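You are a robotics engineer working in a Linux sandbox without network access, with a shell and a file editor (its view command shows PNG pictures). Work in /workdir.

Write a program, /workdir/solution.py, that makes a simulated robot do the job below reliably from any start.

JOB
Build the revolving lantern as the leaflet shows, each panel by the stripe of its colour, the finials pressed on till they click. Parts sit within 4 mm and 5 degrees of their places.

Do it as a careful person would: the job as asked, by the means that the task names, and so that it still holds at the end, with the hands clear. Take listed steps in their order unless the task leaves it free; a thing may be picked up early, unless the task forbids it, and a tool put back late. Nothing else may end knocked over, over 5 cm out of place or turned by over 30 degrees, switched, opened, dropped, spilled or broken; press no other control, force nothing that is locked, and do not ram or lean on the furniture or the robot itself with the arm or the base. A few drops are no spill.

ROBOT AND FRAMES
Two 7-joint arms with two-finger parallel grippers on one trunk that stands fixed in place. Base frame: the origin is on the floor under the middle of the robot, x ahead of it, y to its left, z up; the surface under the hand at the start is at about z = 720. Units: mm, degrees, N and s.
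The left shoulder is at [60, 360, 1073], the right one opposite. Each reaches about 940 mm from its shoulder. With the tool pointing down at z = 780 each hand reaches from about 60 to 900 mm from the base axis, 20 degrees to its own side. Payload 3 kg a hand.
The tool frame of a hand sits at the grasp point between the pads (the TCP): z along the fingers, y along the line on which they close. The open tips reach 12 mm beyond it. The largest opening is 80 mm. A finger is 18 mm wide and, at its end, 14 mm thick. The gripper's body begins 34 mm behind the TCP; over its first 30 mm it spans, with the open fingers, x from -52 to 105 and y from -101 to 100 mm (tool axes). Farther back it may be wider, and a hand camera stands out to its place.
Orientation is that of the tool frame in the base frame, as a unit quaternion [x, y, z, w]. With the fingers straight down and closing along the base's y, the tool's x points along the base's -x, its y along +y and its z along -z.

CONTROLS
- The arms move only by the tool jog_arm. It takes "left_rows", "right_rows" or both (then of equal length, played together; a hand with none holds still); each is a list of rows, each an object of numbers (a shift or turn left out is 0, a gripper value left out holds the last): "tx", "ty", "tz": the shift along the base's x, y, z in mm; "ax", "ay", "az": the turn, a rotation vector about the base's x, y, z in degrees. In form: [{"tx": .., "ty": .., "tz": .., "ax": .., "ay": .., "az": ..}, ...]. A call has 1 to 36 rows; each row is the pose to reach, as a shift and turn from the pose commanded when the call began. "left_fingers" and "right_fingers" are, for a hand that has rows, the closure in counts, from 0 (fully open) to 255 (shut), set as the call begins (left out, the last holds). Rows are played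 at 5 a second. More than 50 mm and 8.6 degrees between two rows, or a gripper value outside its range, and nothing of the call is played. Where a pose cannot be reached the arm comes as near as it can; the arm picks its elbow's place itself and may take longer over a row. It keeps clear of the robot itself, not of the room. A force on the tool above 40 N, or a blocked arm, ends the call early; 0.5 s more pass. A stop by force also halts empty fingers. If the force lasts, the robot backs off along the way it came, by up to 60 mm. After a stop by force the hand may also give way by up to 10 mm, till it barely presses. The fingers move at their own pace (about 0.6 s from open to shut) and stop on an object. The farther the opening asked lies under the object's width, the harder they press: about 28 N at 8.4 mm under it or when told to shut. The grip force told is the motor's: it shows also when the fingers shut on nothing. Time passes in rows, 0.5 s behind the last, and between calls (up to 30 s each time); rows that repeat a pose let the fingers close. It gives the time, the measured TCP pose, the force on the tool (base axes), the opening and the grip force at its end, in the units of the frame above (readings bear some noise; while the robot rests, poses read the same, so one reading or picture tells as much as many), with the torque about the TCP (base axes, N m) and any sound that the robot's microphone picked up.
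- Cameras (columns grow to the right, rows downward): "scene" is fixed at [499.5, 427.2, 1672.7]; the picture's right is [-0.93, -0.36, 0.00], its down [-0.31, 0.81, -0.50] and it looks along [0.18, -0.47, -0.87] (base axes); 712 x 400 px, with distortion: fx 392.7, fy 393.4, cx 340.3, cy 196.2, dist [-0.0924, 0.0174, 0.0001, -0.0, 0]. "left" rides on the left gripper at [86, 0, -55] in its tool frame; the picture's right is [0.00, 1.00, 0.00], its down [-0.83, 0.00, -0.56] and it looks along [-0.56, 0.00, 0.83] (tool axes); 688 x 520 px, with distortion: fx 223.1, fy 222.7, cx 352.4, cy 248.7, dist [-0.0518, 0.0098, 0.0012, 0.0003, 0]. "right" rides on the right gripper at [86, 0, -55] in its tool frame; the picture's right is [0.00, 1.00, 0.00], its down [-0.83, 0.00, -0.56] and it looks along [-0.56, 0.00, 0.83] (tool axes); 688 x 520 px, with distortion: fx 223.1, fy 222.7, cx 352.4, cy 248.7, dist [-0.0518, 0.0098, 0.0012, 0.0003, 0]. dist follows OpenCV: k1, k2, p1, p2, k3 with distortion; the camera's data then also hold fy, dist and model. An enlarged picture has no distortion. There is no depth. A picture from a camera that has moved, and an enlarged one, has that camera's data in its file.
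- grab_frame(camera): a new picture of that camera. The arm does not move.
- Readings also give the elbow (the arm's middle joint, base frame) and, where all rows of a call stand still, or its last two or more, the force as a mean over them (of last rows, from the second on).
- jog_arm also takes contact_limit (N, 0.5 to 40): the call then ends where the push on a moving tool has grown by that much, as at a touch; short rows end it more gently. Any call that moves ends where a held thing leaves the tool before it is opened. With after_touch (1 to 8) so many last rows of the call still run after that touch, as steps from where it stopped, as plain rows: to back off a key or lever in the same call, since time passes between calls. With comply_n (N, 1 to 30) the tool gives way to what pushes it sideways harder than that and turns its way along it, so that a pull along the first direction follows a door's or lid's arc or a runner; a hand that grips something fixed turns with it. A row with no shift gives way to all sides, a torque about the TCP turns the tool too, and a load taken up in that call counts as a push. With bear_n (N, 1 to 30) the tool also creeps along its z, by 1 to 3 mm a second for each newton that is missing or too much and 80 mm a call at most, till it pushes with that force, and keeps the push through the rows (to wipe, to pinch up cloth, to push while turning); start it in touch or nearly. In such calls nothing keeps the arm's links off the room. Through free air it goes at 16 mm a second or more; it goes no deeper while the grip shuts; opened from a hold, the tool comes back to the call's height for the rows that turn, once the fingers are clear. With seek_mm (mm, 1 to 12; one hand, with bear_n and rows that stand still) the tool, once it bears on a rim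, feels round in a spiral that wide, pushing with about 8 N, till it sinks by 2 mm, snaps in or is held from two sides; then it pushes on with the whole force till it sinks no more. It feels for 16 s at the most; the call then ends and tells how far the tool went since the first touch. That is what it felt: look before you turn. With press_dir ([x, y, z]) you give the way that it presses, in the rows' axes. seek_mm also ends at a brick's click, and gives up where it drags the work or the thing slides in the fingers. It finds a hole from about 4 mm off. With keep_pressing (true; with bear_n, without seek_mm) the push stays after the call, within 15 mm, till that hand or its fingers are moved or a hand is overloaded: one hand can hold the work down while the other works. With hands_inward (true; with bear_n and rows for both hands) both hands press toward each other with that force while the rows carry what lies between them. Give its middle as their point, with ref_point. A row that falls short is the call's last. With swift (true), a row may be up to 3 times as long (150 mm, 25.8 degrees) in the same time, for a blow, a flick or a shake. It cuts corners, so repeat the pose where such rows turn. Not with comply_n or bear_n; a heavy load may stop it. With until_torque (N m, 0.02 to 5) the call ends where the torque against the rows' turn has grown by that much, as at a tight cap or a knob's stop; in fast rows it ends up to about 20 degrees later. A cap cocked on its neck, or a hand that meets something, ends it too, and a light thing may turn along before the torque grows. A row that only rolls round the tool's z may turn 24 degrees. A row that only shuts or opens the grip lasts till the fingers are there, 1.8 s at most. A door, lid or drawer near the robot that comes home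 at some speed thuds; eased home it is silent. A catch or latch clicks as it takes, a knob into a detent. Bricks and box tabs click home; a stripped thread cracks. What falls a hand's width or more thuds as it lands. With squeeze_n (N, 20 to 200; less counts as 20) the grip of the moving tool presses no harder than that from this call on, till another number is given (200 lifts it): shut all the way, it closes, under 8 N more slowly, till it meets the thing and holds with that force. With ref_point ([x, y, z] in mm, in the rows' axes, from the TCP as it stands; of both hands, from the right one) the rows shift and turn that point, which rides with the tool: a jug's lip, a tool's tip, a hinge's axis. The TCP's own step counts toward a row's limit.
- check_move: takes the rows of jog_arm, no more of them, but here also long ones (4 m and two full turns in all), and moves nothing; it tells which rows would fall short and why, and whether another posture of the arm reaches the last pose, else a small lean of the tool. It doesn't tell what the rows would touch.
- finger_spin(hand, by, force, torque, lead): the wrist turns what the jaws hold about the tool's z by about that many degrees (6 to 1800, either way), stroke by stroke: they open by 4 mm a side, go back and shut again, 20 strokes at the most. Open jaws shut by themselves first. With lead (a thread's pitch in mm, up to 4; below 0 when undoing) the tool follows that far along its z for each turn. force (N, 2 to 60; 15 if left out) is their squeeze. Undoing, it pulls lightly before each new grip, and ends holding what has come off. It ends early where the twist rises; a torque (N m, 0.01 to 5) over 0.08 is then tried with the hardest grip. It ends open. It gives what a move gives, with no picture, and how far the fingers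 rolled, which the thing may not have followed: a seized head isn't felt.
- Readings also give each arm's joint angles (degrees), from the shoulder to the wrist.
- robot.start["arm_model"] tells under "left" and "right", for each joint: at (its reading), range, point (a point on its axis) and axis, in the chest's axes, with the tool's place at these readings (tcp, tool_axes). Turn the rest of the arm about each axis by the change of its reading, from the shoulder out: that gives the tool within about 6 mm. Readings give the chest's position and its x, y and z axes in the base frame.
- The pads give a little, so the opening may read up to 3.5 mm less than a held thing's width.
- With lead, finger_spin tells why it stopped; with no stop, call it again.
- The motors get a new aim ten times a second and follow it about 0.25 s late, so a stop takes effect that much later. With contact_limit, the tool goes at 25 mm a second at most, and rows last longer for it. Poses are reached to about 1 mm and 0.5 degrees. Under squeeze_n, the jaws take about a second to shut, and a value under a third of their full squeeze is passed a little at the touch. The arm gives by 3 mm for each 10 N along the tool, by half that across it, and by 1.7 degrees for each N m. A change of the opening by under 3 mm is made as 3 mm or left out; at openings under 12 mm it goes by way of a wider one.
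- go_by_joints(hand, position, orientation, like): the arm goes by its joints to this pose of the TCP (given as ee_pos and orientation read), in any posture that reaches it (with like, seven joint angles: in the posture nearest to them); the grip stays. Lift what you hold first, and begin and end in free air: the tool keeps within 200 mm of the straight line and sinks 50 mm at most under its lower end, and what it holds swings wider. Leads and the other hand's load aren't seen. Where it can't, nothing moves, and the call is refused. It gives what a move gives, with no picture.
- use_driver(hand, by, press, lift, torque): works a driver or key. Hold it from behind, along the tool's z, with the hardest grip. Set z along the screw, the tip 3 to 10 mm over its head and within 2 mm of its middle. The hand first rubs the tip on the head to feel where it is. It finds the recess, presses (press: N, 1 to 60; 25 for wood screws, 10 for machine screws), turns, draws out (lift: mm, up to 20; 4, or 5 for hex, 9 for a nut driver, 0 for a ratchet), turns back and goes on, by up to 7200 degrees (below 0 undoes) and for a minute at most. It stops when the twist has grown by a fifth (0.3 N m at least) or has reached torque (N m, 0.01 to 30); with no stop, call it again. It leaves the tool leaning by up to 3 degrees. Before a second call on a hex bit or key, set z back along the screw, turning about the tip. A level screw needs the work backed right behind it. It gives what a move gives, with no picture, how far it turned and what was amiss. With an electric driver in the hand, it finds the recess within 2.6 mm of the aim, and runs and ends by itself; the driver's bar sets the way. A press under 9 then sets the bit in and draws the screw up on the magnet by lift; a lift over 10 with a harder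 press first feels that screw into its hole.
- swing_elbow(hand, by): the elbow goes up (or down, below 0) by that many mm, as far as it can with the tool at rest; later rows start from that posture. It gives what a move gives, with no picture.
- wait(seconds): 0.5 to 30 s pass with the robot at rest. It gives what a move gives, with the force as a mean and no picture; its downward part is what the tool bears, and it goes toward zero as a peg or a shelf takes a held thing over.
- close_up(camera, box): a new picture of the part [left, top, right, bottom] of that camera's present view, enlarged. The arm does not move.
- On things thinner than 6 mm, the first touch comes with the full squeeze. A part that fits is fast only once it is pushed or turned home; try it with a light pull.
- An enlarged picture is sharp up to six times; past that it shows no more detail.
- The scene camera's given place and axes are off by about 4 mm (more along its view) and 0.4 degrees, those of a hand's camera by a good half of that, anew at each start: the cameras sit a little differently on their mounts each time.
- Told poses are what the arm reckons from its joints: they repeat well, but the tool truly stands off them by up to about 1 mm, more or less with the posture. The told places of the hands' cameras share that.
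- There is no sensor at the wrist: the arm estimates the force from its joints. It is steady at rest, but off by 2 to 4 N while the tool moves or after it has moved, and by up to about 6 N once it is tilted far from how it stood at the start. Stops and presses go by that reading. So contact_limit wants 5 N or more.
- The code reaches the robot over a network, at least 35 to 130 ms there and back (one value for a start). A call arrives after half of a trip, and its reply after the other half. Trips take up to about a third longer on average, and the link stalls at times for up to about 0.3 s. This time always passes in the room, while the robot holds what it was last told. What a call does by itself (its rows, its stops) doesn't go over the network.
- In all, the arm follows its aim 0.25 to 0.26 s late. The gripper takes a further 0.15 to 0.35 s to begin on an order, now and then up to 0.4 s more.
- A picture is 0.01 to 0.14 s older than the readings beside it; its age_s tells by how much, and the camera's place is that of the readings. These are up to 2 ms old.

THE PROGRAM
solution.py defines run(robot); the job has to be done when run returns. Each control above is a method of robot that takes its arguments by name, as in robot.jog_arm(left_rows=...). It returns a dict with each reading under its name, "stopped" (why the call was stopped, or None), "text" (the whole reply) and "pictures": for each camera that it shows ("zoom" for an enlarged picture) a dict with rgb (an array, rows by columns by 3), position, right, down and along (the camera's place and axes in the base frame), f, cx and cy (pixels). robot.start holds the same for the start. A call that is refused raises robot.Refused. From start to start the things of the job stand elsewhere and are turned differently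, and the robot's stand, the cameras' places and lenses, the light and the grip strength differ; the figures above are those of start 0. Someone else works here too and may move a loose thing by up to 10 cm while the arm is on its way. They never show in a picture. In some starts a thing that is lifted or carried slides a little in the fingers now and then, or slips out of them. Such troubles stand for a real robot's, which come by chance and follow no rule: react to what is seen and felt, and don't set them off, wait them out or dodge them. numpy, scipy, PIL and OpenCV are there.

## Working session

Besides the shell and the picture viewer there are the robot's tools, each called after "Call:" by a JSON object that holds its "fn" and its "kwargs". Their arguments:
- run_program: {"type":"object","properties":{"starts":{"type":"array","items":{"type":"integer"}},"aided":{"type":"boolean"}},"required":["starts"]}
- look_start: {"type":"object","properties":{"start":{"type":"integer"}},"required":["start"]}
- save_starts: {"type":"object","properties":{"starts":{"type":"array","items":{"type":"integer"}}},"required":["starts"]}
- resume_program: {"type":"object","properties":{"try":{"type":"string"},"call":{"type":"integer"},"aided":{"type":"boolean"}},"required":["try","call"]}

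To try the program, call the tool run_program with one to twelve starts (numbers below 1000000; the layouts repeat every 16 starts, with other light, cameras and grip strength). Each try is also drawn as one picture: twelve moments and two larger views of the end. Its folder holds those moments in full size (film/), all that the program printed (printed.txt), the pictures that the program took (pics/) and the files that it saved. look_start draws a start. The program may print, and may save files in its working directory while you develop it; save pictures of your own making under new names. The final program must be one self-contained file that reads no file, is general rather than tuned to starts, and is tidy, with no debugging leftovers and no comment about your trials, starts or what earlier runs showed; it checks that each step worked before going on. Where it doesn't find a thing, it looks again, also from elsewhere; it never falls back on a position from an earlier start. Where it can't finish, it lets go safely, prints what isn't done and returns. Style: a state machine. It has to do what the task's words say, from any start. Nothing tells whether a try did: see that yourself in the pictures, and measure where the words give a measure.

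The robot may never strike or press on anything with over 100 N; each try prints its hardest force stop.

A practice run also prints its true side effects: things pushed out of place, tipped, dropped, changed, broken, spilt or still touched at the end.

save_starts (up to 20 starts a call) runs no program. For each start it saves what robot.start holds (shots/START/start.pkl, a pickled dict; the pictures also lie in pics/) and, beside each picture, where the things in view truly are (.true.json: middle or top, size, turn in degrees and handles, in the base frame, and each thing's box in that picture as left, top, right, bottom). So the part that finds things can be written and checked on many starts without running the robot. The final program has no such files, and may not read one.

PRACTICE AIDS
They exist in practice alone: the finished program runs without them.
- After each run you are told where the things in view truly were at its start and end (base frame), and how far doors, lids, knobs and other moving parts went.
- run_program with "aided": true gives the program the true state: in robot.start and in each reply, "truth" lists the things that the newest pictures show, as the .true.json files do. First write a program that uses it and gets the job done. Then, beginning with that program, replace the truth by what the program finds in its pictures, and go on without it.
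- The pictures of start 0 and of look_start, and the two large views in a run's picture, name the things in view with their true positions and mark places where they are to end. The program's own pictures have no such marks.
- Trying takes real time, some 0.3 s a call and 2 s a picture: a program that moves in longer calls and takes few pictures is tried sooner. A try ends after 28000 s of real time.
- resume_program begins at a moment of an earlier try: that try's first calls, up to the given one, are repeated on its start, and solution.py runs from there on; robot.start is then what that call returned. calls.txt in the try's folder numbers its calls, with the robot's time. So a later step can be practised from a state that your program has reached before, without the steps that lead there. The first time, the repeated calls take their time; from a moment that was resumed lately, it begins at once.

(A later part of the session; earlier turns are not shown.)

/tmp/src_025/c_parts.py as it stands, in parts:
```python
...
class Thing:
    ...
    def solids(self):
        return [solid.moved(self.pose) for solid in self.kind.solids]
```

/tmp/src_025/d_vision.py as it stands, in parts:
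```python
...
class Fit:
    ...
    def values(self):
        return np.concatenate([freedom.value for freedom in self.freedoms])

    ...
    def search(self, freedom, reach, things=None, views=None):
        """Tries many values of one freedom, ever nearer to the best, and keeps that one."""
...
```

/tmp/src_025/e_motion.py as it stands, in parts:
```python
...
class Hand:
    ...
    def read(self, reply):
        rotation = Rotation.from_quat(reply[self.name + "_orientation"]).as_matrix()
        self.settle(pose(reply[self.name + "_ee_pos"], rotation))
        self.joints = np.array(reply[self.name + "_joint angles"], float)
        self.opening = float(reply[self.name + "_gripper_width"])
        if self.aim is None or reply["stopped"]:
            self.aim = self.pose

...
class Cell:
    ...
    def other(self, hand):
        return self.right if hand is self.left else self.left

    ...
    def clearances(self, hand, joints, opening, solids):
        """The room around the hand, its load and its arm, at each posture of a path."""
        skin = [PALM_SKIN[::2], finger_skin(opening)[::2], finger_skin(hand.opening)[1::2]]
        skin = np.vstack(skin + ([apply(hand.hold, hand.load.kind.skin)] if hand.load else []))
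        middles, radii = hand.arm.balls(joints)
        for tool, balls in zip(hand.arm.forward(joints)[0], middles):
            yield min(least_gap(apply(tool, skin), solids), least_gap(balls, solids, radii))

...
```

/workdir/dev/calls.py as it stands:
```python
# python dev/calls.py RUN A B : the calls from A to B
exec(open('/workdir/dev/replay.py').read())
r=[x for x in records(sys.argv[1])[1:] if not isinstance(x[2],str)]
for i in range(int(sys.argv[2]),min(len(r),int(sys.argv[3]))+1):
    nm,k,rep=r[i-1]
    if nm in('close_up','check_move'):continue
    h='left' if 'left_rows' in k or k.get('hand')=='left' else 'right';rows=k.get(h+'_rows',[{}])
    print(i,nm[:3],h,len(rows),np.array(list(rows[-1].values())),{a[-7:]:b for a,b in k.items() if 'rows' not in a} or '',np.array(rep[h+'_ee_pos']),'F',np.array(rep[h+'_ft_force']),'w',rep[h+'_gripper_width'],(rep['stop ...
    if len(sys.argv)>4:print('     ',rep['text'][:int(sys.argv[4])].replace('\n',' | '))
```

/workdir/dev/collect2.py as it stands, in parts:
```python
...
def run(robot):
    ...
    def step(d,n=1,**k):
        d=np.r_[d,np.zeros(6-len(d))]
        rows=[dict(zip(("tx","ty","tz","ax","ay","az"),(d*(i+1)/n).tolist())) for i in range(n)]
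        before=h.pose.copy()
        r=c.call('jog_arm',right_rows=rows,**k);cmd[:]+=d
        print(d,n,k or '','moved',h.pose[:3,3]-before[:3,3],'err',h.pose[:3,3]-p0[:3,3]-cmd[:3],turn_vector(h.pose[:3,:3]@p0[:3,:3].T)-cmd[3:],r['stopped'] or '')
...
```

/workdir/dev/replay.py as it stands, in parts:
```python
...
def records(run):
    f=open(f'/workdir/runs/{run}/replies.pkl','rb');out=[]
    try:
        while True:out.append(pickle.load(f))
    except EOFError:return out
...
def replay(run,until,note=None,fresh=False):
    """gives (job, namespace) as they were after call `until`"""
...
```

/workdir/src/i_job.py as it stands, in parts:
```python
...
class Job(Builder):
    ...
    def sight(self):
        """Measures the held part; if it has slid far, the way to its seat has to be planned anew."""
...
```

```bash
cd /workdir && sed -n 1,75p src/f_scene.py; sed -n 262,280p src/g_plan.py; cat dev/state.py dev/resume.py dev/replay.py
```

```text
# ----------------------------------------------------------------------------------------------
# Finding the things on the table.
# ----------------------------------------------------------------------------------------------
BOARD_TOP = TABLE_TOP + BOARD_THICKNESS
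WORK_AREA = (450, -750), (1100, 600)
TABLE_SPAN = 230, 580                       # from the middle of the board
RESTING = (5, 5, 0.5, 0.5, 0.5, 10)         # how far off a first guess of a pose may be
TIPPED = (5, 5, 5, 15, 15, 15)
GOOD_FIT, SURE_FIT = 0.42, 0.58
EDGE_ON_FIT = 0.25
POLISH_TRIES = 50
PANELS = (RED_PANEL, YELLOW_PANEL)
KIT = {RED_PANEL: 2, YELLOW_PANEL: 2, CROWN: 1, CAROUSEL: 1, POST: 4, SPINDLE: 1, TEA_LIGHT: 2,
       FINIAL: 4}
STANDS = {RED_PANEL: RAILS, YELLOW_PANEL: RAILS, POST: RACK, SPINDLE: RACK, CROWN: BATTENS}
KIT_ROOM = box((-210, 110), (-480, 440), (0, 165))      # around the base


def is_racked(thing):
    return STANDS.get(thing.kind) is RACK and tilt_of(thing.pose) < 10


def regauged(thing):
    """Turns a round thing about its axis so that its y lies level."""
    if thing.kind.is_round and 3 < tilt_of(thing.pose) < 177:
        level = thing.pose[:3, :3].T @ np.cross(UP, thing.pose[:3, 2])
        thing.pose = thing.pose @ flat_pose(0, 0, 0, heading(level) - 90)


class Scene(Cell):
    """The cell, and the means to learn what stands where in it."""

    def __init__(self, robot):
        super().__init__(robot)
        self.base = self.board = None

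    def every(self, kind):
        return [thing for thing in self.things if thing.kind is kind]

    def best_views(self, thing, views, count=4):
        """The sharpest views of a thing, each from another place."""
        skin, solids, rated = thing.skin()[::1 + len(thing.kind.skin) // 40], self.solids(thing), []
        for view in views:
            sharpness = view.focus / view.project(thing.middle())[1]
            seen = view.shows(skin, solids).mean()
            if seen > 0.25:
                rated.append((seen ** 2 * sharpness, view))
        chosen = []
        for _, view in sorted(rated, key=lambda pair: -pair[0]):
            if all(distance(view.told, other.told) > 5 for other in chosen):
                chosen.append(view)
        return chosen[:count]

    def measure(self, thing, views, spread, reaches=(8.0,), judges=None):
        """Fits a thing to views from where it is believed to be, and gives the fit's quality."""
        fit = Fit(views, [thing], self.solids(thing))
        freedom = fit.free([thing], spread, pose(thing.middle()))
        for reach in reaches:
            fit.search(freedom, reach)
        if len(views) > 1:
            fit.free_views(views, 0.4, 0.03)
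        fit.refine()
        regauged(thing)
        return fit.quality(thing, judges)

    def guesses(self, kind, frame, fallen):
        """The poses worth trying for a kind around a rough one, with their spreads and handicaps."""
        middle, upright = apply(frame, kind.middle), tilt_of(frame) < 1
        if kind is POST and upright:
            frame = flat_pose(*frame[:3, 3], yaw_of(self.board.pose))
        yield (frame, RESTING, 0.0) if upright else (frame, TIPPED, 0.03)
        if kind is CROWN and upright:
            for height in (BOARD_TOP, BOARD_TOP + 8):
                yield pose(np.r_[frame[:2, 3], height], frame[:3, :3]), RESTING, 0.0
        if kind is POST and upright:
                    pick.frame, best.is_nudge, limit = thing.pose, True, best.cost - 0.3
                barred.append(pick.index)
        return best

    def leaning_places(self, panel, upright):
        """Poses in which a panel leans towards an upright one with an end jutting out past it."""
        plane = panel.kind.twin(flat_pose(*upright.pose[:3, 3], yaw_of(upright.pose)), flat_pose(0, 0, 0, -90))
        for side, jut in itertools.product((0, 180), (-50, 50)):
            def leaning(foot):
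                return plane @ flat_pose(0, 0, 1.0, side) @ pose((jut, foot, 0), turn((PROP_TILT, 0, 0)))

            edge = spaced((-52, -1.5, 117), (52, -1.5, 117), 4)
            for foot in np.arange(40.0, 15.0, -0.5):
                if least_gap(apply(leaning(foot), edge), upright.solids()) < 1.0:
                    frame = leaning(foot + 0.5)
                    if least_gap(apply(frame, panel.kind.skin), self.solids(panel, upright, self.board)) > 1:
                        yield frame
                    break
# python dev/state.py RUN CALL : saves the job's state after that call to /workdir/state.pkl
exec(open('/workdir/dev/replay.py').read())
run,n=sys.argv[1],int(sys.argv[2])
job,G=replay(run,n)
T=job.things
st=dict(start=job.robot.start,things=[(t.kind.name,t.pose,T.index(t.support) if t.support else None) for t in T],
 seats=[T.index(s.thing) if s.thing else None for s in job.seats],origin=job.origin,site=job.site,
 hands=[(h.mount_error,h.board_colour,h.aim) for h in job.hands],n=n,last=job.robot.rec[job.robot.i-1][2])
st['last']['pictures']={}
pickle.dump(st,open('/workdir/state.pkl','wb'));print('saved',run,n,[t.kind.name for t in job.lantern()])

_Job=Job
def Job(robot):
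    st=_pk.load(open('/workdir/state.pkl','rb'));_pk.dump(st,open('state.pkl','wb'));now=robot.start;robot.start=st['start'];robot.n=st['n']
    job=_Job(robot);K={k.name:k for k in list(globals().values()) if isinstance(k,Kind)}
    job.things=T=[Thing(K[n],p) for n,p,_ in st['things']]
    for t,(_,_,s) in zip(T,st['things']):t.support=None if s is None else T[s]
    for seat,i in zip(job.seats,st['seats']):seat.thing=None if i is None else T[i]
    job.base,job.board=job.every(BASE)[0],job.every(BOARD)[0];job.origin,job.site=st['origin'],st['site']
    for h,(m,c,a) in zip(job.hands,st['hands']):h.read(now if h.name+'_ee_pos' in now else st['last']);h.mount_error,h.board_colour,h.aim=m,c,a
    job.first=job.choose
    return job
import os;os.environ['OMP_NUM_THREADS']=os.environ['OPENBLAS_NUM_THREADS']='1'
import pickle,glob,sys,time,json,cv2,numpy as np
np.set_printoptions(suppress=True,precision=1,linewidth=200)
class Stop(BaseException):pass
def records(run):
    f=open(f'/workdir/runs/{run}/replies.pkl','rb');out=[]
    try:
        while True:out.append(pickle.load(f))
    except EOFError:return out
class Replay:
    class Refused(Exception):pass
    def __init__(s,run,until):
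        s.run=run;r=records(run);s.start=r[0];s.rec=r[1:];s.i=0;s.n=0;s.until=until;s.t=0;s.files=sorted(glob.glob(f'/workdir/runs/{run}/pics/*_zoom.png'),key=lambda f:int(f.split('/')[-1].split('_')[0]))
        k=sum(x[0]=='close_up' and not isinstance(x[2],str) for x in s.rec);s.files=s.files[len(s.files)-k:]
    def __getattr__(s,name):
        def f(**k):
            if s.n>=s.until or s.i>=len(s.rec):raise Stop()
            nm,kk,reply=s.rec[s.i];s.i+=1
            if nm!=name:print('diverged at',s.n,nm,name);raise Stop()
            if isinstance(reply,str):raise s.Refused(reply)
            s.n+=1
            if name=='close_up':reply['pictures']['zoom']['rgb']=cv2.imread(s.files.pop(0))[...,::-1].copy()
            return reply
        return f
def replay(run,until,note=None,fresh=False):
    """gives (job, namespace) as they were after call `until`"""
    src=open(f'/workdir/runs/{run}/solution.py').read();src=src[:src.index('import pickle as _pk')]
    if fresh:src=''.join(open(f).read() for f in sorted(glob.glob('/workdir/src/*.py')))
    G={};exec(compile(src,'sol','exec'),G);G['print']=lambda *a:None
    if note:G['Scene'].note=note
    full=open(f'/workdir/runs/{run}/solution.py').read()
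    if '\nKINDS=' in full:exec(full[full.index('\nKINDS='):],G)
    sp=f'/workdir/runs/{run}/state.pkl'
    if os.path.exists(sp):
        G['_pk']=pickle;exec(open('/workdir/dev/resume.py').read().replace('/workdir/state.pkl',sp).replace("_pk.dump(st,open('state.pkl','wb'))","pass"),G)
    job=G['Job'](Replay(run,until))
    try:job.run()
    except Stop:pass
    return job,G
```

```bash
cd /workdir && python dev/sum.py 025_start57; python dev/sum.py 025_start67; python dev/calls.py 025_start67 388 401 600
```

```text
== 025_start57 end t=764 real=1460 cpu=155
   #77 task base [-0. 0.1 14. ] tilt 0 right c1.1 to [-44. 0. 0.] tilt 0
     #82 push off [-56.8 -1.2 1.2] way [-44.1 -0.1 -0. ] F [7.3 2.3 6. ]
  #112 task tea light [ 88.7 -132.5 16. ] tilt 0 right c12.8 to [-42.4 -31.4 23.2] tilt 0
     #123 gauge q 0.43 fq 0.73 own [ 1.1 1. -2. 1.1 2. -0.3] whole [ 0.2 0.1 -0.7 0. ]
     #127 gauge q 0.44 fq 0.72 own [-0.2 -0.3 0.1 -0.1 -0.3 0.3] whole [ 0.1 -0.2 -0.1 -0. ]
  #138 task spindle [-144.8 399.7 58.5] tilt 0 left c2.8 to [-42.2 -0.8 8.1] tilt 0
     #164 unblock
   #164 task yellow panel [ 21. -362.5 57.5] tilt 2 right c6.1 to [ -14. -412.2 -0.7] tilt 12
     #167 confirm quality 0.37 moved [ 0.3 0.7 -0.2]
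     #185 found red panel [ -49.8 -362. 57.1] tilt 5 q 0.69
     #194 found yellow panel [ -32.4 -411.1 55.1] tilt 17 q 0.66
  #194 task carousel [ 93.5 -346.3 33.5] tilt 0 right c2.6 to [-41.9 0.2 71.8] tilt 0
      #200 jog_arm stopped=stopped in row 7 (right hand): the held thing left the tool; the comma heard=thud
     #200 PRINT Trouble: a carousel has slipped out of the fingers.
     #210 found carousel [ 79.7 -253.3 33.1] tilt 1 q 0.73
  #218 task carousel [ 79.7 -253.3 33.1] tilt 1 right c10.7 to [-41.9 0.2 71.8] tilt 0
     #221 confirm quality 0.22 moved [2.4 1.3 0.9]
     #229 found carousel [ 79.2 -253.1 33.2] tilt 0 q 0.70
     #229 unblock
   #229 task red panel [ 21.3 -224.6 57.8] tilt 2 right c5.2 to [ -13.3 -175.3 0.8] tilt 12
     #250 found red panel [ -32.4 -175. 54.9] tilt 17 q 0.67
     #259 found yellow panel [ -49.7 -225.1 57. ] tilt 5 q 0.68
  #259 task carousel [ 79.2 -253.1 33.2] tilt 0 right c3.3 to [-41.9 0.2 71.8] tilt 0
     #284 gauge q 0.65 fq 0.73 own [ 2. -1.4 0.4 -1.6 -5.6 -1. ] whole [ 0.2 -0.1 0. -0. ]
     #284 inspect off 1.45 turned 5.79 at [ 4.4 -1.8 72.6]
     #288 gauge q 0.68 fq 0.75 own [ 2. -0.8 0.6 -0.8 -6.4 -1.2] whole [ 0.2 -0.1 0.4 -0. ]
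     #288 inspect off 1.20 turned 6.35 at [ 4.7 -0.8 72.9]
     #288 PRINT Trouble: a carousel doesn't sit in its place.
  #314 task post [-145.1 250.3 78.8] tilt 0 right c2.0 to [15.8 57.2 8.4] tilt 0
     #324 PRINT Trouble: the right hand finds no way to [825. -73. 902.].
     #329 PRINT Trouble: the right hand finds no way to [825. -73. 902.].
     #349 lower left [ 0.5 -0.1 12.5]
     #354 lower left [ 0.1 -1.1 12.4]
     #359 lower left [ 1. 0.3 12.9]
     #363 PRINT Trouble: a post sticks in its seat.
      #367 jog_arm stopped=stopped in row 13 (right hand): the force on the tool passed its limit heard=None
     #367 PRINT Trouble: the right hand was stopped: stopped in row 13 (right hand): the force on the tool passed its limit at 41 N (the readings are from after the stop); the
      #369 jog_arm stopped=stopped in row 3 (right hand): the force on the tool passed its limit heard=None
     #369 PRINT Trouble: the right hand was stopped: stopped in row 3 (right hand): the force on the tool passed its limit at 44 N (the readings are from after the stop); the 
      #371 jog_arm stopped=stopped in row 3 (right hand): the force on the tool passed its limit heard=None
     #371 PRINT Trouble: the right hand was stopped: stopped in row 3 (right hand): the force on the tool passed its limit at 40 N (the readings are from after the stop); the 
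      #373 jog_arm stopped=stopped in row 3 (right hand): the force on the tool passed its limit heard=None
     #373 PRINT Trouble: the right hand was stopped: stopped in row 3 (right hand): the force on the tool passed its limit at 60 N (the readings are from after the stop); the 
      #375 jog_arm stopped=stopped in row 3 (right hand): the force on the tool passed its limit heard=None
     #375 PRINT Trouble: the right hand was stopped: stopped in row 3 (right hand): the force on the tool passed its limit at 45 N (the readings are from after the stop); the 
      #377 jog_arm stopped=stopped in row 3 (right hand): the force on the tool passed its limit heard=None
     #377 PRINT Trouble: the right hand was stopped: stopped in row 3 (right hand): the force on the tool passed its limit at 41 N (the readings are from after the stop); the 
      #379 jog_arm stopped=stopped in row 3 (right hand): the force on the tool passed its limit heard=None
     #379 PRINT Trouble: the right hand was stopped: stopped in row 3 (right hand): the force on the tool passed its limit at 50 N (the readings are from after the stop); the 
      #381 jog_arm stopped=stopped in row 3 (right hand): the force on the tool passed its limit heard=None
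     #381 PRINT Trouble: the right hand was stopped: stopped in row 3 (right hand): the force on the tool passed its limit at 51 N (the readings are from after the stop); the 
      #383 jog_arm stopped=stopped in row 4 (right hand): the force on the tool passed its limit heard=thud, thud
     #383 PRINT Trouble: the right hand was stopped: stopped in row 4 (right hand): the force on the tool passed its limit at 41 N (the readings are from after the stop); the 
      #384 jog_arm stopped=None heard=thud, thud, thud, thud
     #390 aside post [-149.5 246. 82. ] tilt 3 q 0.40 off [-5.6 -2.5 1.3]
     #400 found post [-192.2 237.9 13.7] tilt 75 q 0.78
     #417 found post [-136.9 209.1 78.2] tilt 8 q 0.81
     #456 PRINT Trouble: a finial is lost.
     #457 PRINT Not in place: post, post, post, post, red panel, yellow panel, yellow panel, red panel, crown, finial, finial, finial, finial.
   tasks 15 snaps 0 max off 1.4 turned 6.3 min q 0.43
== 025_start67 end t=1069 real=2002 cpu=270
   #86 task base [-0. 0.1 14. ] tilt 0 right c1.6 to [-44. 0. 0.] tilt 0
     #92 push off [-55.1 -0.8 2.4] way [-43.8 -0.2 0. ] F [8.8 2.8 7.1]
     #98 unblock
   #98 task red panel [ 22. -225.3 59.8] tilt 2 right c5.4 to [ -13.2 -174.9 1.3] tilt 12
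     #119 found red panel [ -31.7 -175.2 54.9] tilt 18 q 0.72
     #128 found yellow panel [ -48.8 -224.6 56.7] tilt 5 q 0.71
  #128 task tea light [ 76.3 -180.3 16.4] tilt 0 right c8.8 to [-41.9 30.2 21.8] tilt 0
     #154 unblock
   #154 task yellow panel [ 21.6 -362.3 57.5] tilt 2 right c5.4 to [ -13.6 -312.2 -0.5] tilt 12
     #176 found red panel [ -49. -361.5 56.6] tilt 5 q 0.59
     #185 found yellow panel [ -32.2 -311.5 54.9] tilt 17 q 0.72
  #235 task carousel [-175.9 -377.6 34.3] tilt 0 right c0.7 to [-42. 0.5 71.9] tilt 0
     #246 gauge q 0.68 fq 0.74 own [-0.8 -0.2 7.8 -1.2 0.5 -0.2] whole [-0.1 -1.1 0.3 0.1]
  #366 task red panel [ -31.7 -175.2 54.9] tilt 18 right c13.8 to [16.2 -0.3 37.9] tilt 0
     #395 inspect off 9.33 turned 0.83 at [60.5 -0.6 37.2]
     #400 gauge q 0.75 fq 0.56 own [ -1. 10.6 -10.8 0.6 -1. 6.2] whole [0.5 4.2 0.3 0.2]
     #400 inspect off 11.51 turned 6.23 at [58.2 11.7 27. ]
     #400 PRINT Trouble: a red panel doesn't sit in its place.
  #400 task yellow panel [ -48.8 -224.6 56.7] tilt 5 right c2.2 to [-42.1 62.2 28.9] tilt 0
     #424 lower left [-0. -0. 3.6]
     #428 inspect off 3.84 turned 5.57 at [-0.6 53.5 29.2]
     #431 inspect off 3.01 turned 5.70 at [-0.7 53.9 29.8]
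     #431 PRINT Trouble: a yellow panel doesn't sit in its place.
  #431 task yellow panel [-47.6 67.3 88. ] tilt 2 right c1.3 to [-46.3 69.4 27.3] tilt 0
     #434 confirm quality 0.37 moved [-1.3 -2.3 -0.4]
  #458 task yellow panel [ -32.2 -311.5 54.9] tilt 17 right c5.1 to [-34.5 -45.1 28.2] tilt 0
      #465 jog_arm stopped=stopped in row 18 (right hand): the held thing left the tool; the comm heard=thud
     #465 PRINT Trouble: a yellow panel has slipped out of the fingers.
     #476 found yellow panel [-41.2 -86. 59. ] tilt 1 q 0.73
  #484 task yellow panel [-41.2 -86. 59. ] tilt 1 right c3.8 to [-34.5 -45.1 28.2] tilt 0
     #511 inspect off 3.90 turned 1.24 at [ -2.1 -56.6 31.7]
  #511 task red panel [ -49. -361.5 56.6] tilt 5 right c2.3 to [-98.5 6.1 27.3] tilt 0
     #539 unblock
     #539 PRINT Trouble: no red panel can be brought to its place.
     #549 found red panel [16.3 17.2 86.1] tilt 0 q 0.77
     #549 unblock
     #549 PRINT Trouble: no red panel can be brought to its place.
     #558 found red panel [15.8 18.6 85.5] tilt 0 q 0.77
     #558 unblock
     #558 PRINT Trouble: no red panel can be brought to its place.
     #567 found red panel [15.8 18.5 85.6] tilt 0 q 0.77
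     #567 unblock
     #567 PRINT Trouble: no red panel can be brought to its place.
     #568 PRINT Not in place: red panel, crown, finial, finial, finial, finial.
   tasks 22 snaps 0 max off 11.5 turned 6.2 min q 0.52
390 jog right 25 [  0.9   0.1 -98.7   0.   -0.    0. ] {'t_limit': 9.0} [ 826.7 -100.7  885.9] F [1.3 0.3 2.8] w 2.5  
      time_s: 749.3 | left_ee_pos: [748.5, 1.7, 1005.0] | left_orientation: [-0.261, 0.826, -0.477, 0.151] | left_ft_force: [-1.4, 0.5, 3.7] | left_ft_torque: [0.11, -0.03, 0.05] | left_gripper_width: 34.6 | left_gripper_force: 0.1 | left_joint angles: [29.0, 31.7, -2.3, 94.6, 97.9, 24.7, -22.4] | left_elbow: [267.9, 248.0, 1298.0] | right_ee_pos: [826.7, -100.7, 885.9] | right_orientation: [0.694, 0.698, 0.124, -0.12] | right_ft_force: [1.3, 0.3, 2.8] | right_ft_torque: [-0.2, 0.24, -0.1] | right_gripper_width: 2.5 | right_gripper_force: 32.2 | right_joint angles: [29.3, 65.2, -30.5, 50.1, 50.5, 69.9, 87.4] | right_elbow: [357.0,
391 jog right 6 [-0.6 -0.3 -6.   0.  -0.   0. ] {'t_limit': 7.0} [ 826.2 -101.1  879.6] F [0.1 1.  2.1] w 2.5  
      time_s: 751.0 | left_ee_pos: [748.5, 1.7, 1005.0] | left_orientation: [-0.261, 0.826, -0.477, 0.151] | left_ft_force: [-1.4, 0.5, 3.7] | left_ft_torque: [0.09, -0.02, 0.05] | left_gripper_width: 34.6 | left_gripper_force: 0.0 | left_joint angles: [29.0, 31.7, -2.3, 94.6, 97.9, 24.7, -22.4] | left_elbow: [267.9, 248.0, 1298.0] | right_ee_pos: [826.2, -101.1, 879.6] | right_orientation: [0.694, 0.699, 0.123, -0.121] | right_ft_force: [0.1, 1.0, 2.1] | right_ft_torque: [-0.25, 0.07, -0.1] | right_gripper_width: 2.5 | right_gripper_force: 31.5 | right_joint angles: [29.3, 65.7, -30.3, 50.2, 50.5, 69.4, 87.2] | right_elbow: [357.
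392 jog right 1 [ 0.  0.  0.  0. -0.  0.] {'fingers': 194} [ 826.2 -101.   879.6] F [0.2 0.8 2.2] w 19.5  
      time_s: 752.2 | left_ee_pos: [748.5, 1.7, 1005.0] | left_orientation: [-0.261, 0.826, -0.477, 0.151] | left_ft_force: [-1.5, 0.5, 3.7] | left_mean force: [-1.48, 0.44, 3.75] | left_ft_torque: [0.09, -0.04, 0.04] | left_gripper_width: 34.6 | left_gripper_force: 0.1 | left_joint angles: [29.0, 31.7, -2.3, 94.6, 97.9, 24.7, -22.4] | left_elbow: [267.9, 248.0, 1298.0] | right_ee_pos: [826.2, -101.0, 879.6] | right_orientation: [0.694, 0.699, 0.123, -0.121] | right_ft_force: [0.2, 0.8, 2.2] | right_mean force: [0.19, 0.89, 2.2] | right_ft_torque: [-0.24, 0.07, -0.1] | right_gripper_width: 19.5 | right_gripper_force: 0.0 | right_joi
393 jog right 5 [-0.2 -0.  40.   0.  -0.   0. ] {'t_limit': 14.0} [ 826.1 -101.4  919.6] F [ 0.9 -0.2  0.6] w 19.5  
      time_s: 754.4 | left_ee_pos: [748.6, 1.7, 1005.0] | left_orientation: [-0.261, 0.826, -0.477, 0.151] | left_ft_force: [-1.6, 0.4, 4.3] | left_ft_torque: [0.13, 0.02, 0.05] | left_gripper_width: 34.6 | left_gripper_force: 0.0 | left_joint angles: [29.0, 31.7, -2.3, 94.6, 97.9, 24.7, -22.4] | left_elbow: [267.9, 248.0, 1298.0] | right_ee_pos: [826.1, -101.4, 919.6] | right_orientation: [0.694, 0.699, 0.123, -0.121] | right_ft_force: [0.9, -0.2, 0.6] | right_ft_torque: [0.05, 0.23, -0.37] | right_gripper_width: 19.5 | right_gripper_force: 0.0 | right_joint angles: [29.3, 62.5, -30.7, 50.1, 49.1, 72.3, 88.6] | right_elbow: [354.
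396 jog right 27 [-91.8  49.2  10.  -20.9 -38.5 -11.9]  [762.8 -84.8 906.5] F [ 24.3 -16.7 -11.4] w 19.5  
      time_s: 764.8 | left_ee_pos: [743.0, 9.8, 1009.1] | left_orientation: [-0.265, 0.832, -0.466, 0.141] | left_ft_force: [-25.2, 17.3, 15.1] | left_ft_torque: [0.71, 0.92, -0.25] | left_gripper_width: 35.5 | left_gripper_force: 2.9 | left_joint angles: [29.2, 30.0, -2.8, 96.6, 94.3, 25.0, -18.7] | left_elbow: [262.1, 252.1, 1305.8] | right_ee_pos: [762.8, -84.8, 906.5] | right_orientation: [0.735, 0.629, 0.169, 0.186] | right_ft_force: [24.3, -16.7, -11.4] | right_ft_torque: [0.35, 1.2, -2.08] | right_gripper_width: 19.5 | right_gripper_force: 0.1 | right_joint angles: [50.4, 43.3, -31.4, 97.3, 10.0, 20.3, 121.1] | right_elbow:
397 jog right 14 [ -35.2 -116.     6.3   44.    17.4   -0.4]  [ 720.  -185.7  919.6] F [ 0.8 -0.3  4.2] w 19.5  
      time_s: 776.7 | left_ee_pos: [748.6, 1.2, 1005.2] | left_orientation: [-0.26, 0.826, -0.477, 0.15] | left_ft_force: [-0.8, 1.9, 5.2] | left_ft_torque: [0.19, 0.05, -0.14] | left_gripper_width: 34.6 | left_gripper_force: 0.1 | left_joint angles: [29.0, 31.8, -2.2, 94.5, 97.9, 24.7, -22.4] | left_elbow: [268.1, 248.1, 1298.0] | right_ee_pos: [720.0, -185.7, 919.6] | right_orientation: [0.75, 0.553, 0.314, -0.183] | right_ft_force: [0.8, -0.3, 4.2] | right_ft_torque: [-0.21, 0.0, -0.4] | right_gripper_width: 19.5 | right_gripper_force: 0.1 | right_joint angles: [8.0, 28.1, 2.7, 108.4, 66.0, 36.7, 64.4] | right_elbow: [279.0, -3
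398 jog right 2 [  7.6 -15.1  -6.8  -0.9   4.7  -1.3]  [ 727.8 -200.7  912.4] F [ 1.7 -0.1  3.2] w 19.5  
      time_s: 777.7 | left_ee_pos: [748.5, 1.3, 1005.2] | left_orientation: [-0.261, 0.826, -0.477, 0.151] | left_ft_force: [-1.0, 1.9, 4.8] | left_ft_torque: [0.16, 0.04, -0.1] | left_gripper_width: 34.6 | left_gripper_force: 0.0 | left_joint angles: [29.0, 31.8, -2.2, 94.6, 97.9, 24.7, -22.4] | left_elbow: [268.1, 248.1, 1298.0] | right_ee_pos: [727.8, -200.7, 912.4] | right_orientation: [0.77, 0.54, 0.279, -0.194] | right_ft_force: [1.7, -0.1, 3.2] | right_ft_torque: [-0.13, 0.34, -0.29] | right_gripper_width: 19.5 | right_gripper_force: 0.0 | right_joint angles: [8.5, 30.0, 0.2, 105.6, 60.2, 40.1, 72.0] | right_elbow: [287.1, 
401 jog left 15 [-328.5  469.   115.1   58.1   18.3  -31.7]  [ 420.4  469.5 1120.6] F [-0.6  0.7  0.1] w 34.6  
      time_s: 787.1 | left_ee_pos: [420.4, 469.5, 1120.6] | left_orientation: [0.0, 1.0, 0.0, 0.0] | left_ft_force: [-0.6, 0.7, 0.1] | left_ft_torque: [-0.15, -0.16, -0.01] | left_gripper_width: 34.6 | left_gripper_force: 0.0 | left_joint angles: [0.6, -33.7, -15.0, 142.7, -8.8, 70.3, -9.0] | left_elbow: [-49.0, 382.9, 1379.9] | right_ee_pos: [727.9, -200.7, 912.5] | right_orientation: [0.77, 0.54, 0.279, -0.194] | right_ft_force: [1.0, -0.9, 3.9] | right_ft_torque: [-0.14, 0.14, -0.42] | right_gripper_width: 19.5 | right_gripper_force: 0.0 | right_joint angles: [8.5, 30.0, 0.2, 105.7, 60.2, 40.0, 72.0] | right_elbow: [287.0, -326
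```

```bash
cd /workdir && python - <<'E'
exec(open('/workdir/dev/replay.py').read())
r=[x for x in records('025_start67')[1:] if not isinstance(x[2],str)]
for i in (396,397):
    nm,k,rep=r[i-1]
    print(rep['text'][rep['text'].index('right_elbow'):])
    for row in k['right_rows']:print(np.array(list(row.values())))
E
cat src/b_arm.py; grep -n "PALM\b\|CAMERA_BODY\|PALM_SKIN\|PALM_CORNERS" src/c_parts.py src/a_geometry.py
```

```text
right_elbow: [264.1, -181.1, 1254.9]
right hand out of reach, approached as far as the arm can: row 21 (row 21: the arm would meet the other arm; short by 3.0 mm and 1.0 degrees)
right joints allow a turn about the tool's z of: [10.0, -360.0]
chest position: [-0.1, -0.0, 1072.8]
chest axes: [[1.0, 0.0, -0.0001], [0.0, 1.0, 0.0], [0.0001, 0.0, 1.0]]
[ -0.  -24.8  -0.   -0.1   0.    0.3]
[  0.1 -49.9   0.   -0.1   0.    0.3]
[  0.1 -77.    0.   -0.1   0.    0.3]
[   0.3 -119.9    0.1   -0.1    0.1    0.3]
[  -0.8 -119.1   13.3   -1.2   -0.6   -0.1]
[ -7.1 -83.3  -9.1  -4.9  -3.4  -1.9]
[-13.1 -61.6 -20.5  -7.5  -5.9  -3.1]
[-16.7 -51.3 -25.   -8.8  -7.3  -3.7]
[-19.8 -43.4 -27.9  -9.9  -8.6  -4.2]
[-23.1 -35.6 -30.2 -10.9  -9.9  -4.7]
[-26.7 -27.9 -31.9 -12.  -11.4  -5.3]
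[-30.6 -20.4 -32.8 -13.  -13.1  -5.8]
[-35.1 -12.4 -32.8 -14.1 -15.   -6.4]
[-39.7  -5.  -31.8 -15.1 -16.9  -6.9]
[-44.2   1.6 -29.9 -16.  -18.9  -7.5]
[-48.8   7.8 -27.2 -16.9 -20.9  -8. ]
[-53.5  13.7 -23.8 -17.6 -22.9  -8.5]
[-58.2  19.2 -19.7 -18.3 -24.9  -9. ]
[-62.9  24.3 -15.1 -18.9 -26.9  -9.4]
[-67.6  29.  -10.  -19.4 -28.9  -9.9]
[-72.3  33.5  -4.5 -19.8 -30.8 -10.3]
[-77.1  37.7   1.2 -20.2 -32.7 -10.7]
[-81.8  41.6   7.3 -20.5 -34.6 -11.1]
[-86.6  45.3  13.5 -20.7 -36.5 -11.5]
[-91.4  48.9  19.9 -20.9 -38.3 -11.8]
[-91.8  49.2  10.  -20.9 -38.5 -11.9]
[-91.8  49.2  10.  -20.9 -38.5 -11.9]
right_elbow: [279.0, -324.9, 1313.0]
right joints allow a turn about the tool's z of: [50.0, -350.0]
chest position: [-0.2, -0.0, 1072.8]
chest axes: [[1.0, 0.0, 0.0], [0.0, 1.0, 0.0], [0.0, 0.0, 1.0]]
[ -0.3 -11.5  -0.3  -0.    0.    0. ]
[ -0.6 -22.9  -0.6  -0.    0.1   0. ]
[ -0.6 -42.8  -0.5  -0.    0.    0. ]
[ -0.4 -65.1  -0.4  -0.    0.   -0. ]
[ -0.3 -88.9  -0.3  -0.    0.   -0. ]
[  -0.1 -120.2   -0.1   -0.     0.    -0. ]
[  -4.7 -142.5   -5.9    3.4    3.9   -2.2]
[ -12.7 -151.6  -12.7    8.9    8.6   -4.1]
[ -21.  -152.9  -16.9   15.2   12.5   -4.8]
[ -28.  -148.3  -17.4   22.1   15.4   -4.6]
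[ -32.9 -139.5  -13.7   29.3   17.2   -3.6]
[ -35.2 -128.2   -5.8   36.7   17.8   -2.2]
[ -35.2 -116.     6.3   44.    17.4   -0.4]
[ -35.2 -116.     6.3   44.    17.4   -0.4]
# ----------------------------------------------------------------------------------------------
# The shape and the kinematics of an arm.
# ----------------------------------------------------------------------------------------------
FINGER_TIP = 12.0          # how far the pads reach beyond the TCP
PAD_MIDDLE = 3.0           # where the middle of the pads lies along the tool
WRIST_BACK = 207.0         # from the TCP back to the level of the wrist
WRIST_ASIDE = 88.0         # from the tool's axis to the middle of the wrist
WRIST_REACH = 715.0        # from the shoulder to the wrist, a little short of full stretch
PALM = [box((-17, 17), (-98, 98), (-44, -34)), box((-23, 23), (-101, 101), (-68, -42)),
        box((-29, 29), (-104, 101), (-100, -68)), box((-52, -28), (-14, 14), (-83, -41)),
        box((28, 55), (-7, 7), (-96, -70)), box((55, 75), (-7, 7), (-84, -58)),
        cylinder(45, (-160, -106)), box((-36, 36), (20, 88), (-148, -106)),
        box((-12, 12), (-106, -30), (-116, -100))]
CAMERA_BODY = box((72, 107), (-21, 21), (-77, -38))
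PALM_SKIN = np.vstack([solid.skin(9.0) for solid in PALM + [CAMERA_BODY]])
PALM_SKIN = PALM_SKIN[np.min([solid.gap(PALM_SKIN) for solid in PALM], 0) > -1.0]
PALM_CORNERS = PALM_SKIN[np.unique((PALM_SKIN @ np.vstack([circle(16) + z * UP for z in (0.3, 0.8, 2)]).T).argmax(0))]


def finger_solids(opening):
    """Both fingers in the tool frame, at an opening."""
    sections = [(9, (0, 14), (-6, 8)), (7, (0, 14), (8, FINGER_TIP)), (9.5, (7, 20), (-15, -6)),
                (10, (11, 26), (-34, -15))]
    return [box((-half, half), side * (opening / 2 + np.array(y)), z)
            for side in (-1, 1) for half, y, z in sections]


FINGER_SKIN = np.vstack([solid.skin(5.0) for solid in finger_solids(0.2)])


def finger_skin(opening):
    return FINGER_SKIN + np.outer(np.sign(FINGER_SKIN[:, 1]), (0, opening / 2, 0))


class Kinematics:
    """Joint angles to poses and back, for many postures at once."""

    def __init__(self, start, hand):
        model = start["arm_model"][hand]
        chest = pose(start["chest position"], np.array(start["chest axes"], float).T)
        self.zero = np.array(model["at"], float)
        self.limits = np.array(model["range"], float)
        self.points = apply(chest, model["point"])
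        self.axes = np.array([chest[:3, :3] @ unit(axis) for axis in model["axis"]])
        axes = Rotation.from_matrix(np.array(model["tool_axes"], float).T).as_matrix()
        self.tool = chest @ pose(model["tcp"], axes)
        self.shoulder = self.points[1]
        self.side = math.copysign(1.0, self.shoulder[1])
        self.crosses = np.array([np.cross(np.eye(3), axis) for axis in self.axes])

    def forward(self, joints):
        """Tool poses, and a point on and the direction of each joint's axis."""
        angles = np.radians(np.atleast_2d(joints) - self.zero)
        rotation, shift = np.tile(np.eye(3), (len(angles), 1, 1)), np.zeros((len(angles), 3))
        points, axes = [], []
        for i, cross in enumerate(self.crosses):
            points.append(rotation @ self.points[i] + shift)
            axes.append(rotation @ self.axes[i])
            angle = angles[:, i, None, None]
            rotation = rotation @ (np.eye(3) + np.sin(angle) * cross
                                   + (1 - np.cos(angle)) * (cross @ cross))
            shift = points[-1] - rotation @ self.points[i]
        moved = np.tile(np.eye(4), (len(angles), 1, 1))
        moved[:, :3, :3], moved[:, :3, 3] = rotation, shift
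        return moved @ self.tool, np.stack(points, 1), np.stack(axes, 1)

    def slack(self, tools):
        """How much farther the arm could stretch at tool poses, at best."""
        way = tools[..., :3, 3] - WRIST_BACK * tools[..., :3, 2] - self.shoulder
        along = (way * tools[..., :3, 2]).sum(-1)
        across = np.sqrt(np.maximum((way * way).sum(-1) - along ** 2, 0.0))
        return WRIST_REACH - np.hypot(along, across - WRIST_ASIDE)

    def within_reach(self, tool):
        """The tool pose, drawn level towards the shoulder as far as the reach needs."""
        for _ in range(6):
            inward = unit((self.shoulder - tool[:3, 3]) * (1, 1, 0))
            tool = shifted(tool, inward * max(0.0, 6.0 - self.slack(tool)))
        return tool

    def solve(self, targets, seeds, rounds=40, settle=0.0):
        """Joints for each target from its seed, and whether the target is reached.

        With settle, the spare joint motion leads the elbow up and away from the joints' ends."""
        joints, scale = np.array(seeds, float), 300.0
        low, high = self.limits[:, 0] + 4, self.limits[:, 1] - 4
        low[3] = 33.0
        at_end = (joints <= low) | (joints >= high)
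        for count in range(rounds + 1):
            tools, points, axes = self.forward(joints)
            twist = targets[:, :3, :3] @ tools[:, :3, :3].transpose(0, 2, 1)
            twist = Rotation.from_matrix(twist).as_rotvec()
            error = np.c_[(targets[:, :3, 3] - tools[:, :3, 3]) / scale, twist]
            size = np.linalg.norm(error, axis=1)
            if count == rounds or (not settle and size.max() < 5e-4):
                return joints, size < 4e-3
            jacobian = np.concatenate(
                [np.cross(axes, tools[:, None, :3, 3] - points) / scale, axes], 2)
            outward = np.einsum("nji,ni->nj", jacobian, error)
            jacobian[at_end & np.where(outward > 0, joints >= high, joints <= low)] = 0.0
            pull = np.zeros_like(joints)
            if settle and count < rounds - 8:
                pull = -settle * ((joints - (low + high) / 2) / (high - low) * 2) ** 5
                pull[:, 2] -= 0.3 * settle * np.radians(joints[:, 2])
            error *= np.minimum(1, 0.5 / (size + 1e-9))[:, None]
            error -= np.einsum("nji,nj->ni", jacobian, pull)
            gram = jacobian.transpose(0, 2, 1) @ jacobian + 1e-3 * np.eye(6)
            step = (jacobian @ np.linalg.solve(gram, error[..., None]))[..., 0] + pull
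            step *= np.minimum(1, 0.5 / (np.abs(step).max(1) + 1e-9))[:, None]
            joints = np.clip(joints + np.degrees(step), low, high)

    def postures(self, target, near=None):
        """The distinct comfortable postures that reach a tool pose."""
        swing = -self.side * heading(target[:3, 3] - self.shoulder)
        seeds = [(swing, 40, 0, 85, wrist, bend, last) for last in (-150, -45, 60)
                 for wrist, bend in ((0, 45), (80, 40), (-80, 40), (0, -10))]
        seeds = ([] if near is None else [near]) + seeds
        joints, reached = self.solve(np.tile(target, (len(seeds), 1, 1)), seeds, settle=0.6)
        found = []
        for posture in joints[reached]:
            upright = abs(posture[2]) < 75 and posture[1] > -45
            if upright and all(np.abs(posture - other).max() > 25 for other in found):
                found.append(posture)
        return found

    def follow(self, joints, waypoints):
        """The postures along straight moves through the waypoints, or None if out of reach."""
        path, start = [np.array(joints, float)], self.forward(joints)[0][0]
        for end in waypoints:
            steps = max(1, math.ceil(max(distance(start, end) / 30, angle_between(start, end) / 8)))
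            for step in range(1, steps + 1):
                joints, reached = self.solve(between(start, end, step / steps)[None], path[-1:], 12)
                if not reached[0] or np.abs(joints[0] - path[-1]).max() > 30:
                    return None
                path.append(joints[0])
            start = end

    def balls(self, joints):
        """Balls that cover the arm from the elbow to the hand: their middles and radii."""
        tools, points, axes = self.forward(joints)
        wrist, elbow, across = points[:, 4], points[:, 3], -axes[:, 5]
        back = axes[:, 4] * np.sign(((elbow - wrist) * axes[:, 4]).sum(1))[:, None]
        along = tools[:, :3, 2]
        neck = tools[:, :3, 3] - WRIST_BACK * along
        rods = [(neck - 50 * along, neck + 50 * along, 47, 5), (neck - 8 * across, wrist, 53, 4),
                (wrist - 14 * across, wrist + 80 * across, 60, 4),
                (wrist + 90 * across + 50 * back, wrist + 70 * across + 160 * back, 42, 4),
                (wrist + 40 * across + 190 * back, wrist + 240 * back, 58, 2),
                (wrist + 290 * back, elbow, 75, 3)]
        middles = [a + (b - a) * share for a, b, _, count in rods
                   for share in np.linspace(0, 1, count)]
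        radii = [radius for _, _, radius, count in rods for _ in range(count)]
        return np.stack(middles, 1), np.array(radii, float)
```

```bash
cd /workdir && ls /tmp/gauge | wc -l; cat > /tmp/t1.py <<'E'
exec(open('/workdir/dev/replay.py').read())
def note(J,what,thing=None,**k):
    G=J.sight.__globals__
    if what=='inspect' and J.robot.n==395:
        orig=G['Cell'].route
        def route(self,hand,target,posture,opening,solids):
            print('start',next(self.clearances(hand,hand.joints[None],opening,solids)),'target',next(self.clearances(hand,posture[None],opening,solids)),'other',next(self.clearances(hand,posture[None],opening,self.other(hand).solids())))
            return orig(self,hand,target,posture,opening,solids)
        G['Cell'].route=route
replay('025_start67',398,note)
E
(timeout 500 python /tmp/t1.py; timeout 300 python dev/g1.py 025_start57 60 365 | tail -12 ) > /tmp/o1 2>&1 & timeout 560 python dev/g1.py 025_start67 240 540 > /tmp/o2 2>&1; wait; cat /tmp/o1; tail -5 /tmp/o2
cat runs/02[25]*/log.txt | grep " gauge " | python -c "
import sys,re,numpy as np
np.set_printoptions(suppress=True,precision=2)
W=[];F=[]
for l in sys.stdin:
    W.append([float(x) for x in re.search(r'whole \[(.*?)\]',l)[1].split()]);F.append(float(l.split()[5]))
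W=np.array(W);n=np.linalg.norm(W[:,:3],axis=1);print(len(W),np.percentile(n,[50,90,99,99.5,99.9,100]),np.percentile(abs(W[:,3]),[50,90,99,99.9,100]),np.percentile(F,[0,.1,1,5,50]))"
```

```text
131
start 19.978808305140674 target -33.40113169879337 other -33.40113169879337
start -2.8208363127249356 target -2.4282745367976943 other -2.4282745367976943
start -2.8208363127249356 target -4.170293454887815 other -4.170293454887815
start -2.8208363127249356 target 39.26827858531698 other 40.0
start 28.799518895422963 target 39.26827858531698 other 40.0
284 carousel 2 q0.65
288 carousel 2 q0.68
299 carousel 2 q0.63
302 carousel 2 q0.62
308 carousel 2 q0.61
314 carousel 2 q0.71
337 post 2 q0.58
341 post 2 q0.60
348 post 2 q0.64
352 post 2 q0.67
357 post 2 q0.66
362 post 2 q0.66
511 yellow panel 2 q0.68 [ 0.4 -0.3  0. ] [ 1.1 -0.3 -0.1] [ 0.3 -0.1 -0.2] [ 0.7  0.  -0.1]
523 red panel 2 q0.71 [ 0.4 -0.3  0. ] [ 1.1 -0.3 -0.1] [ 0.6 -0.1  0. ] [ 0.5 -0.3 -0. ]
527 red panel 2 q0.70 [ 0.4 -0.3  0. ] [ 1.1 -0.3 -0.1] [ 0.8  0.2 -0. ] [ 0.8 -0.3 -0. ]
533 red panel 2 q0.68 [ 0.4 -0.3  0. ] [ 1.1 -0.3 -0.1] [ 0.5  0.4 -0. ] [0.4 0.  0. ]
539 red panel 2 q0.70 [ 0.4 -0.3  0. ] [ 1.1 -0.3 -0.1] [0.4 0.1 0.1] [0.5 0.3 0.3]
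1529 [0.37 0.95 1.83 1.94 2.91 4.24] [0.   0.2  0.4  1.23 3.1 ] [0.53 0.55 0.62 0.67 0.73]
```

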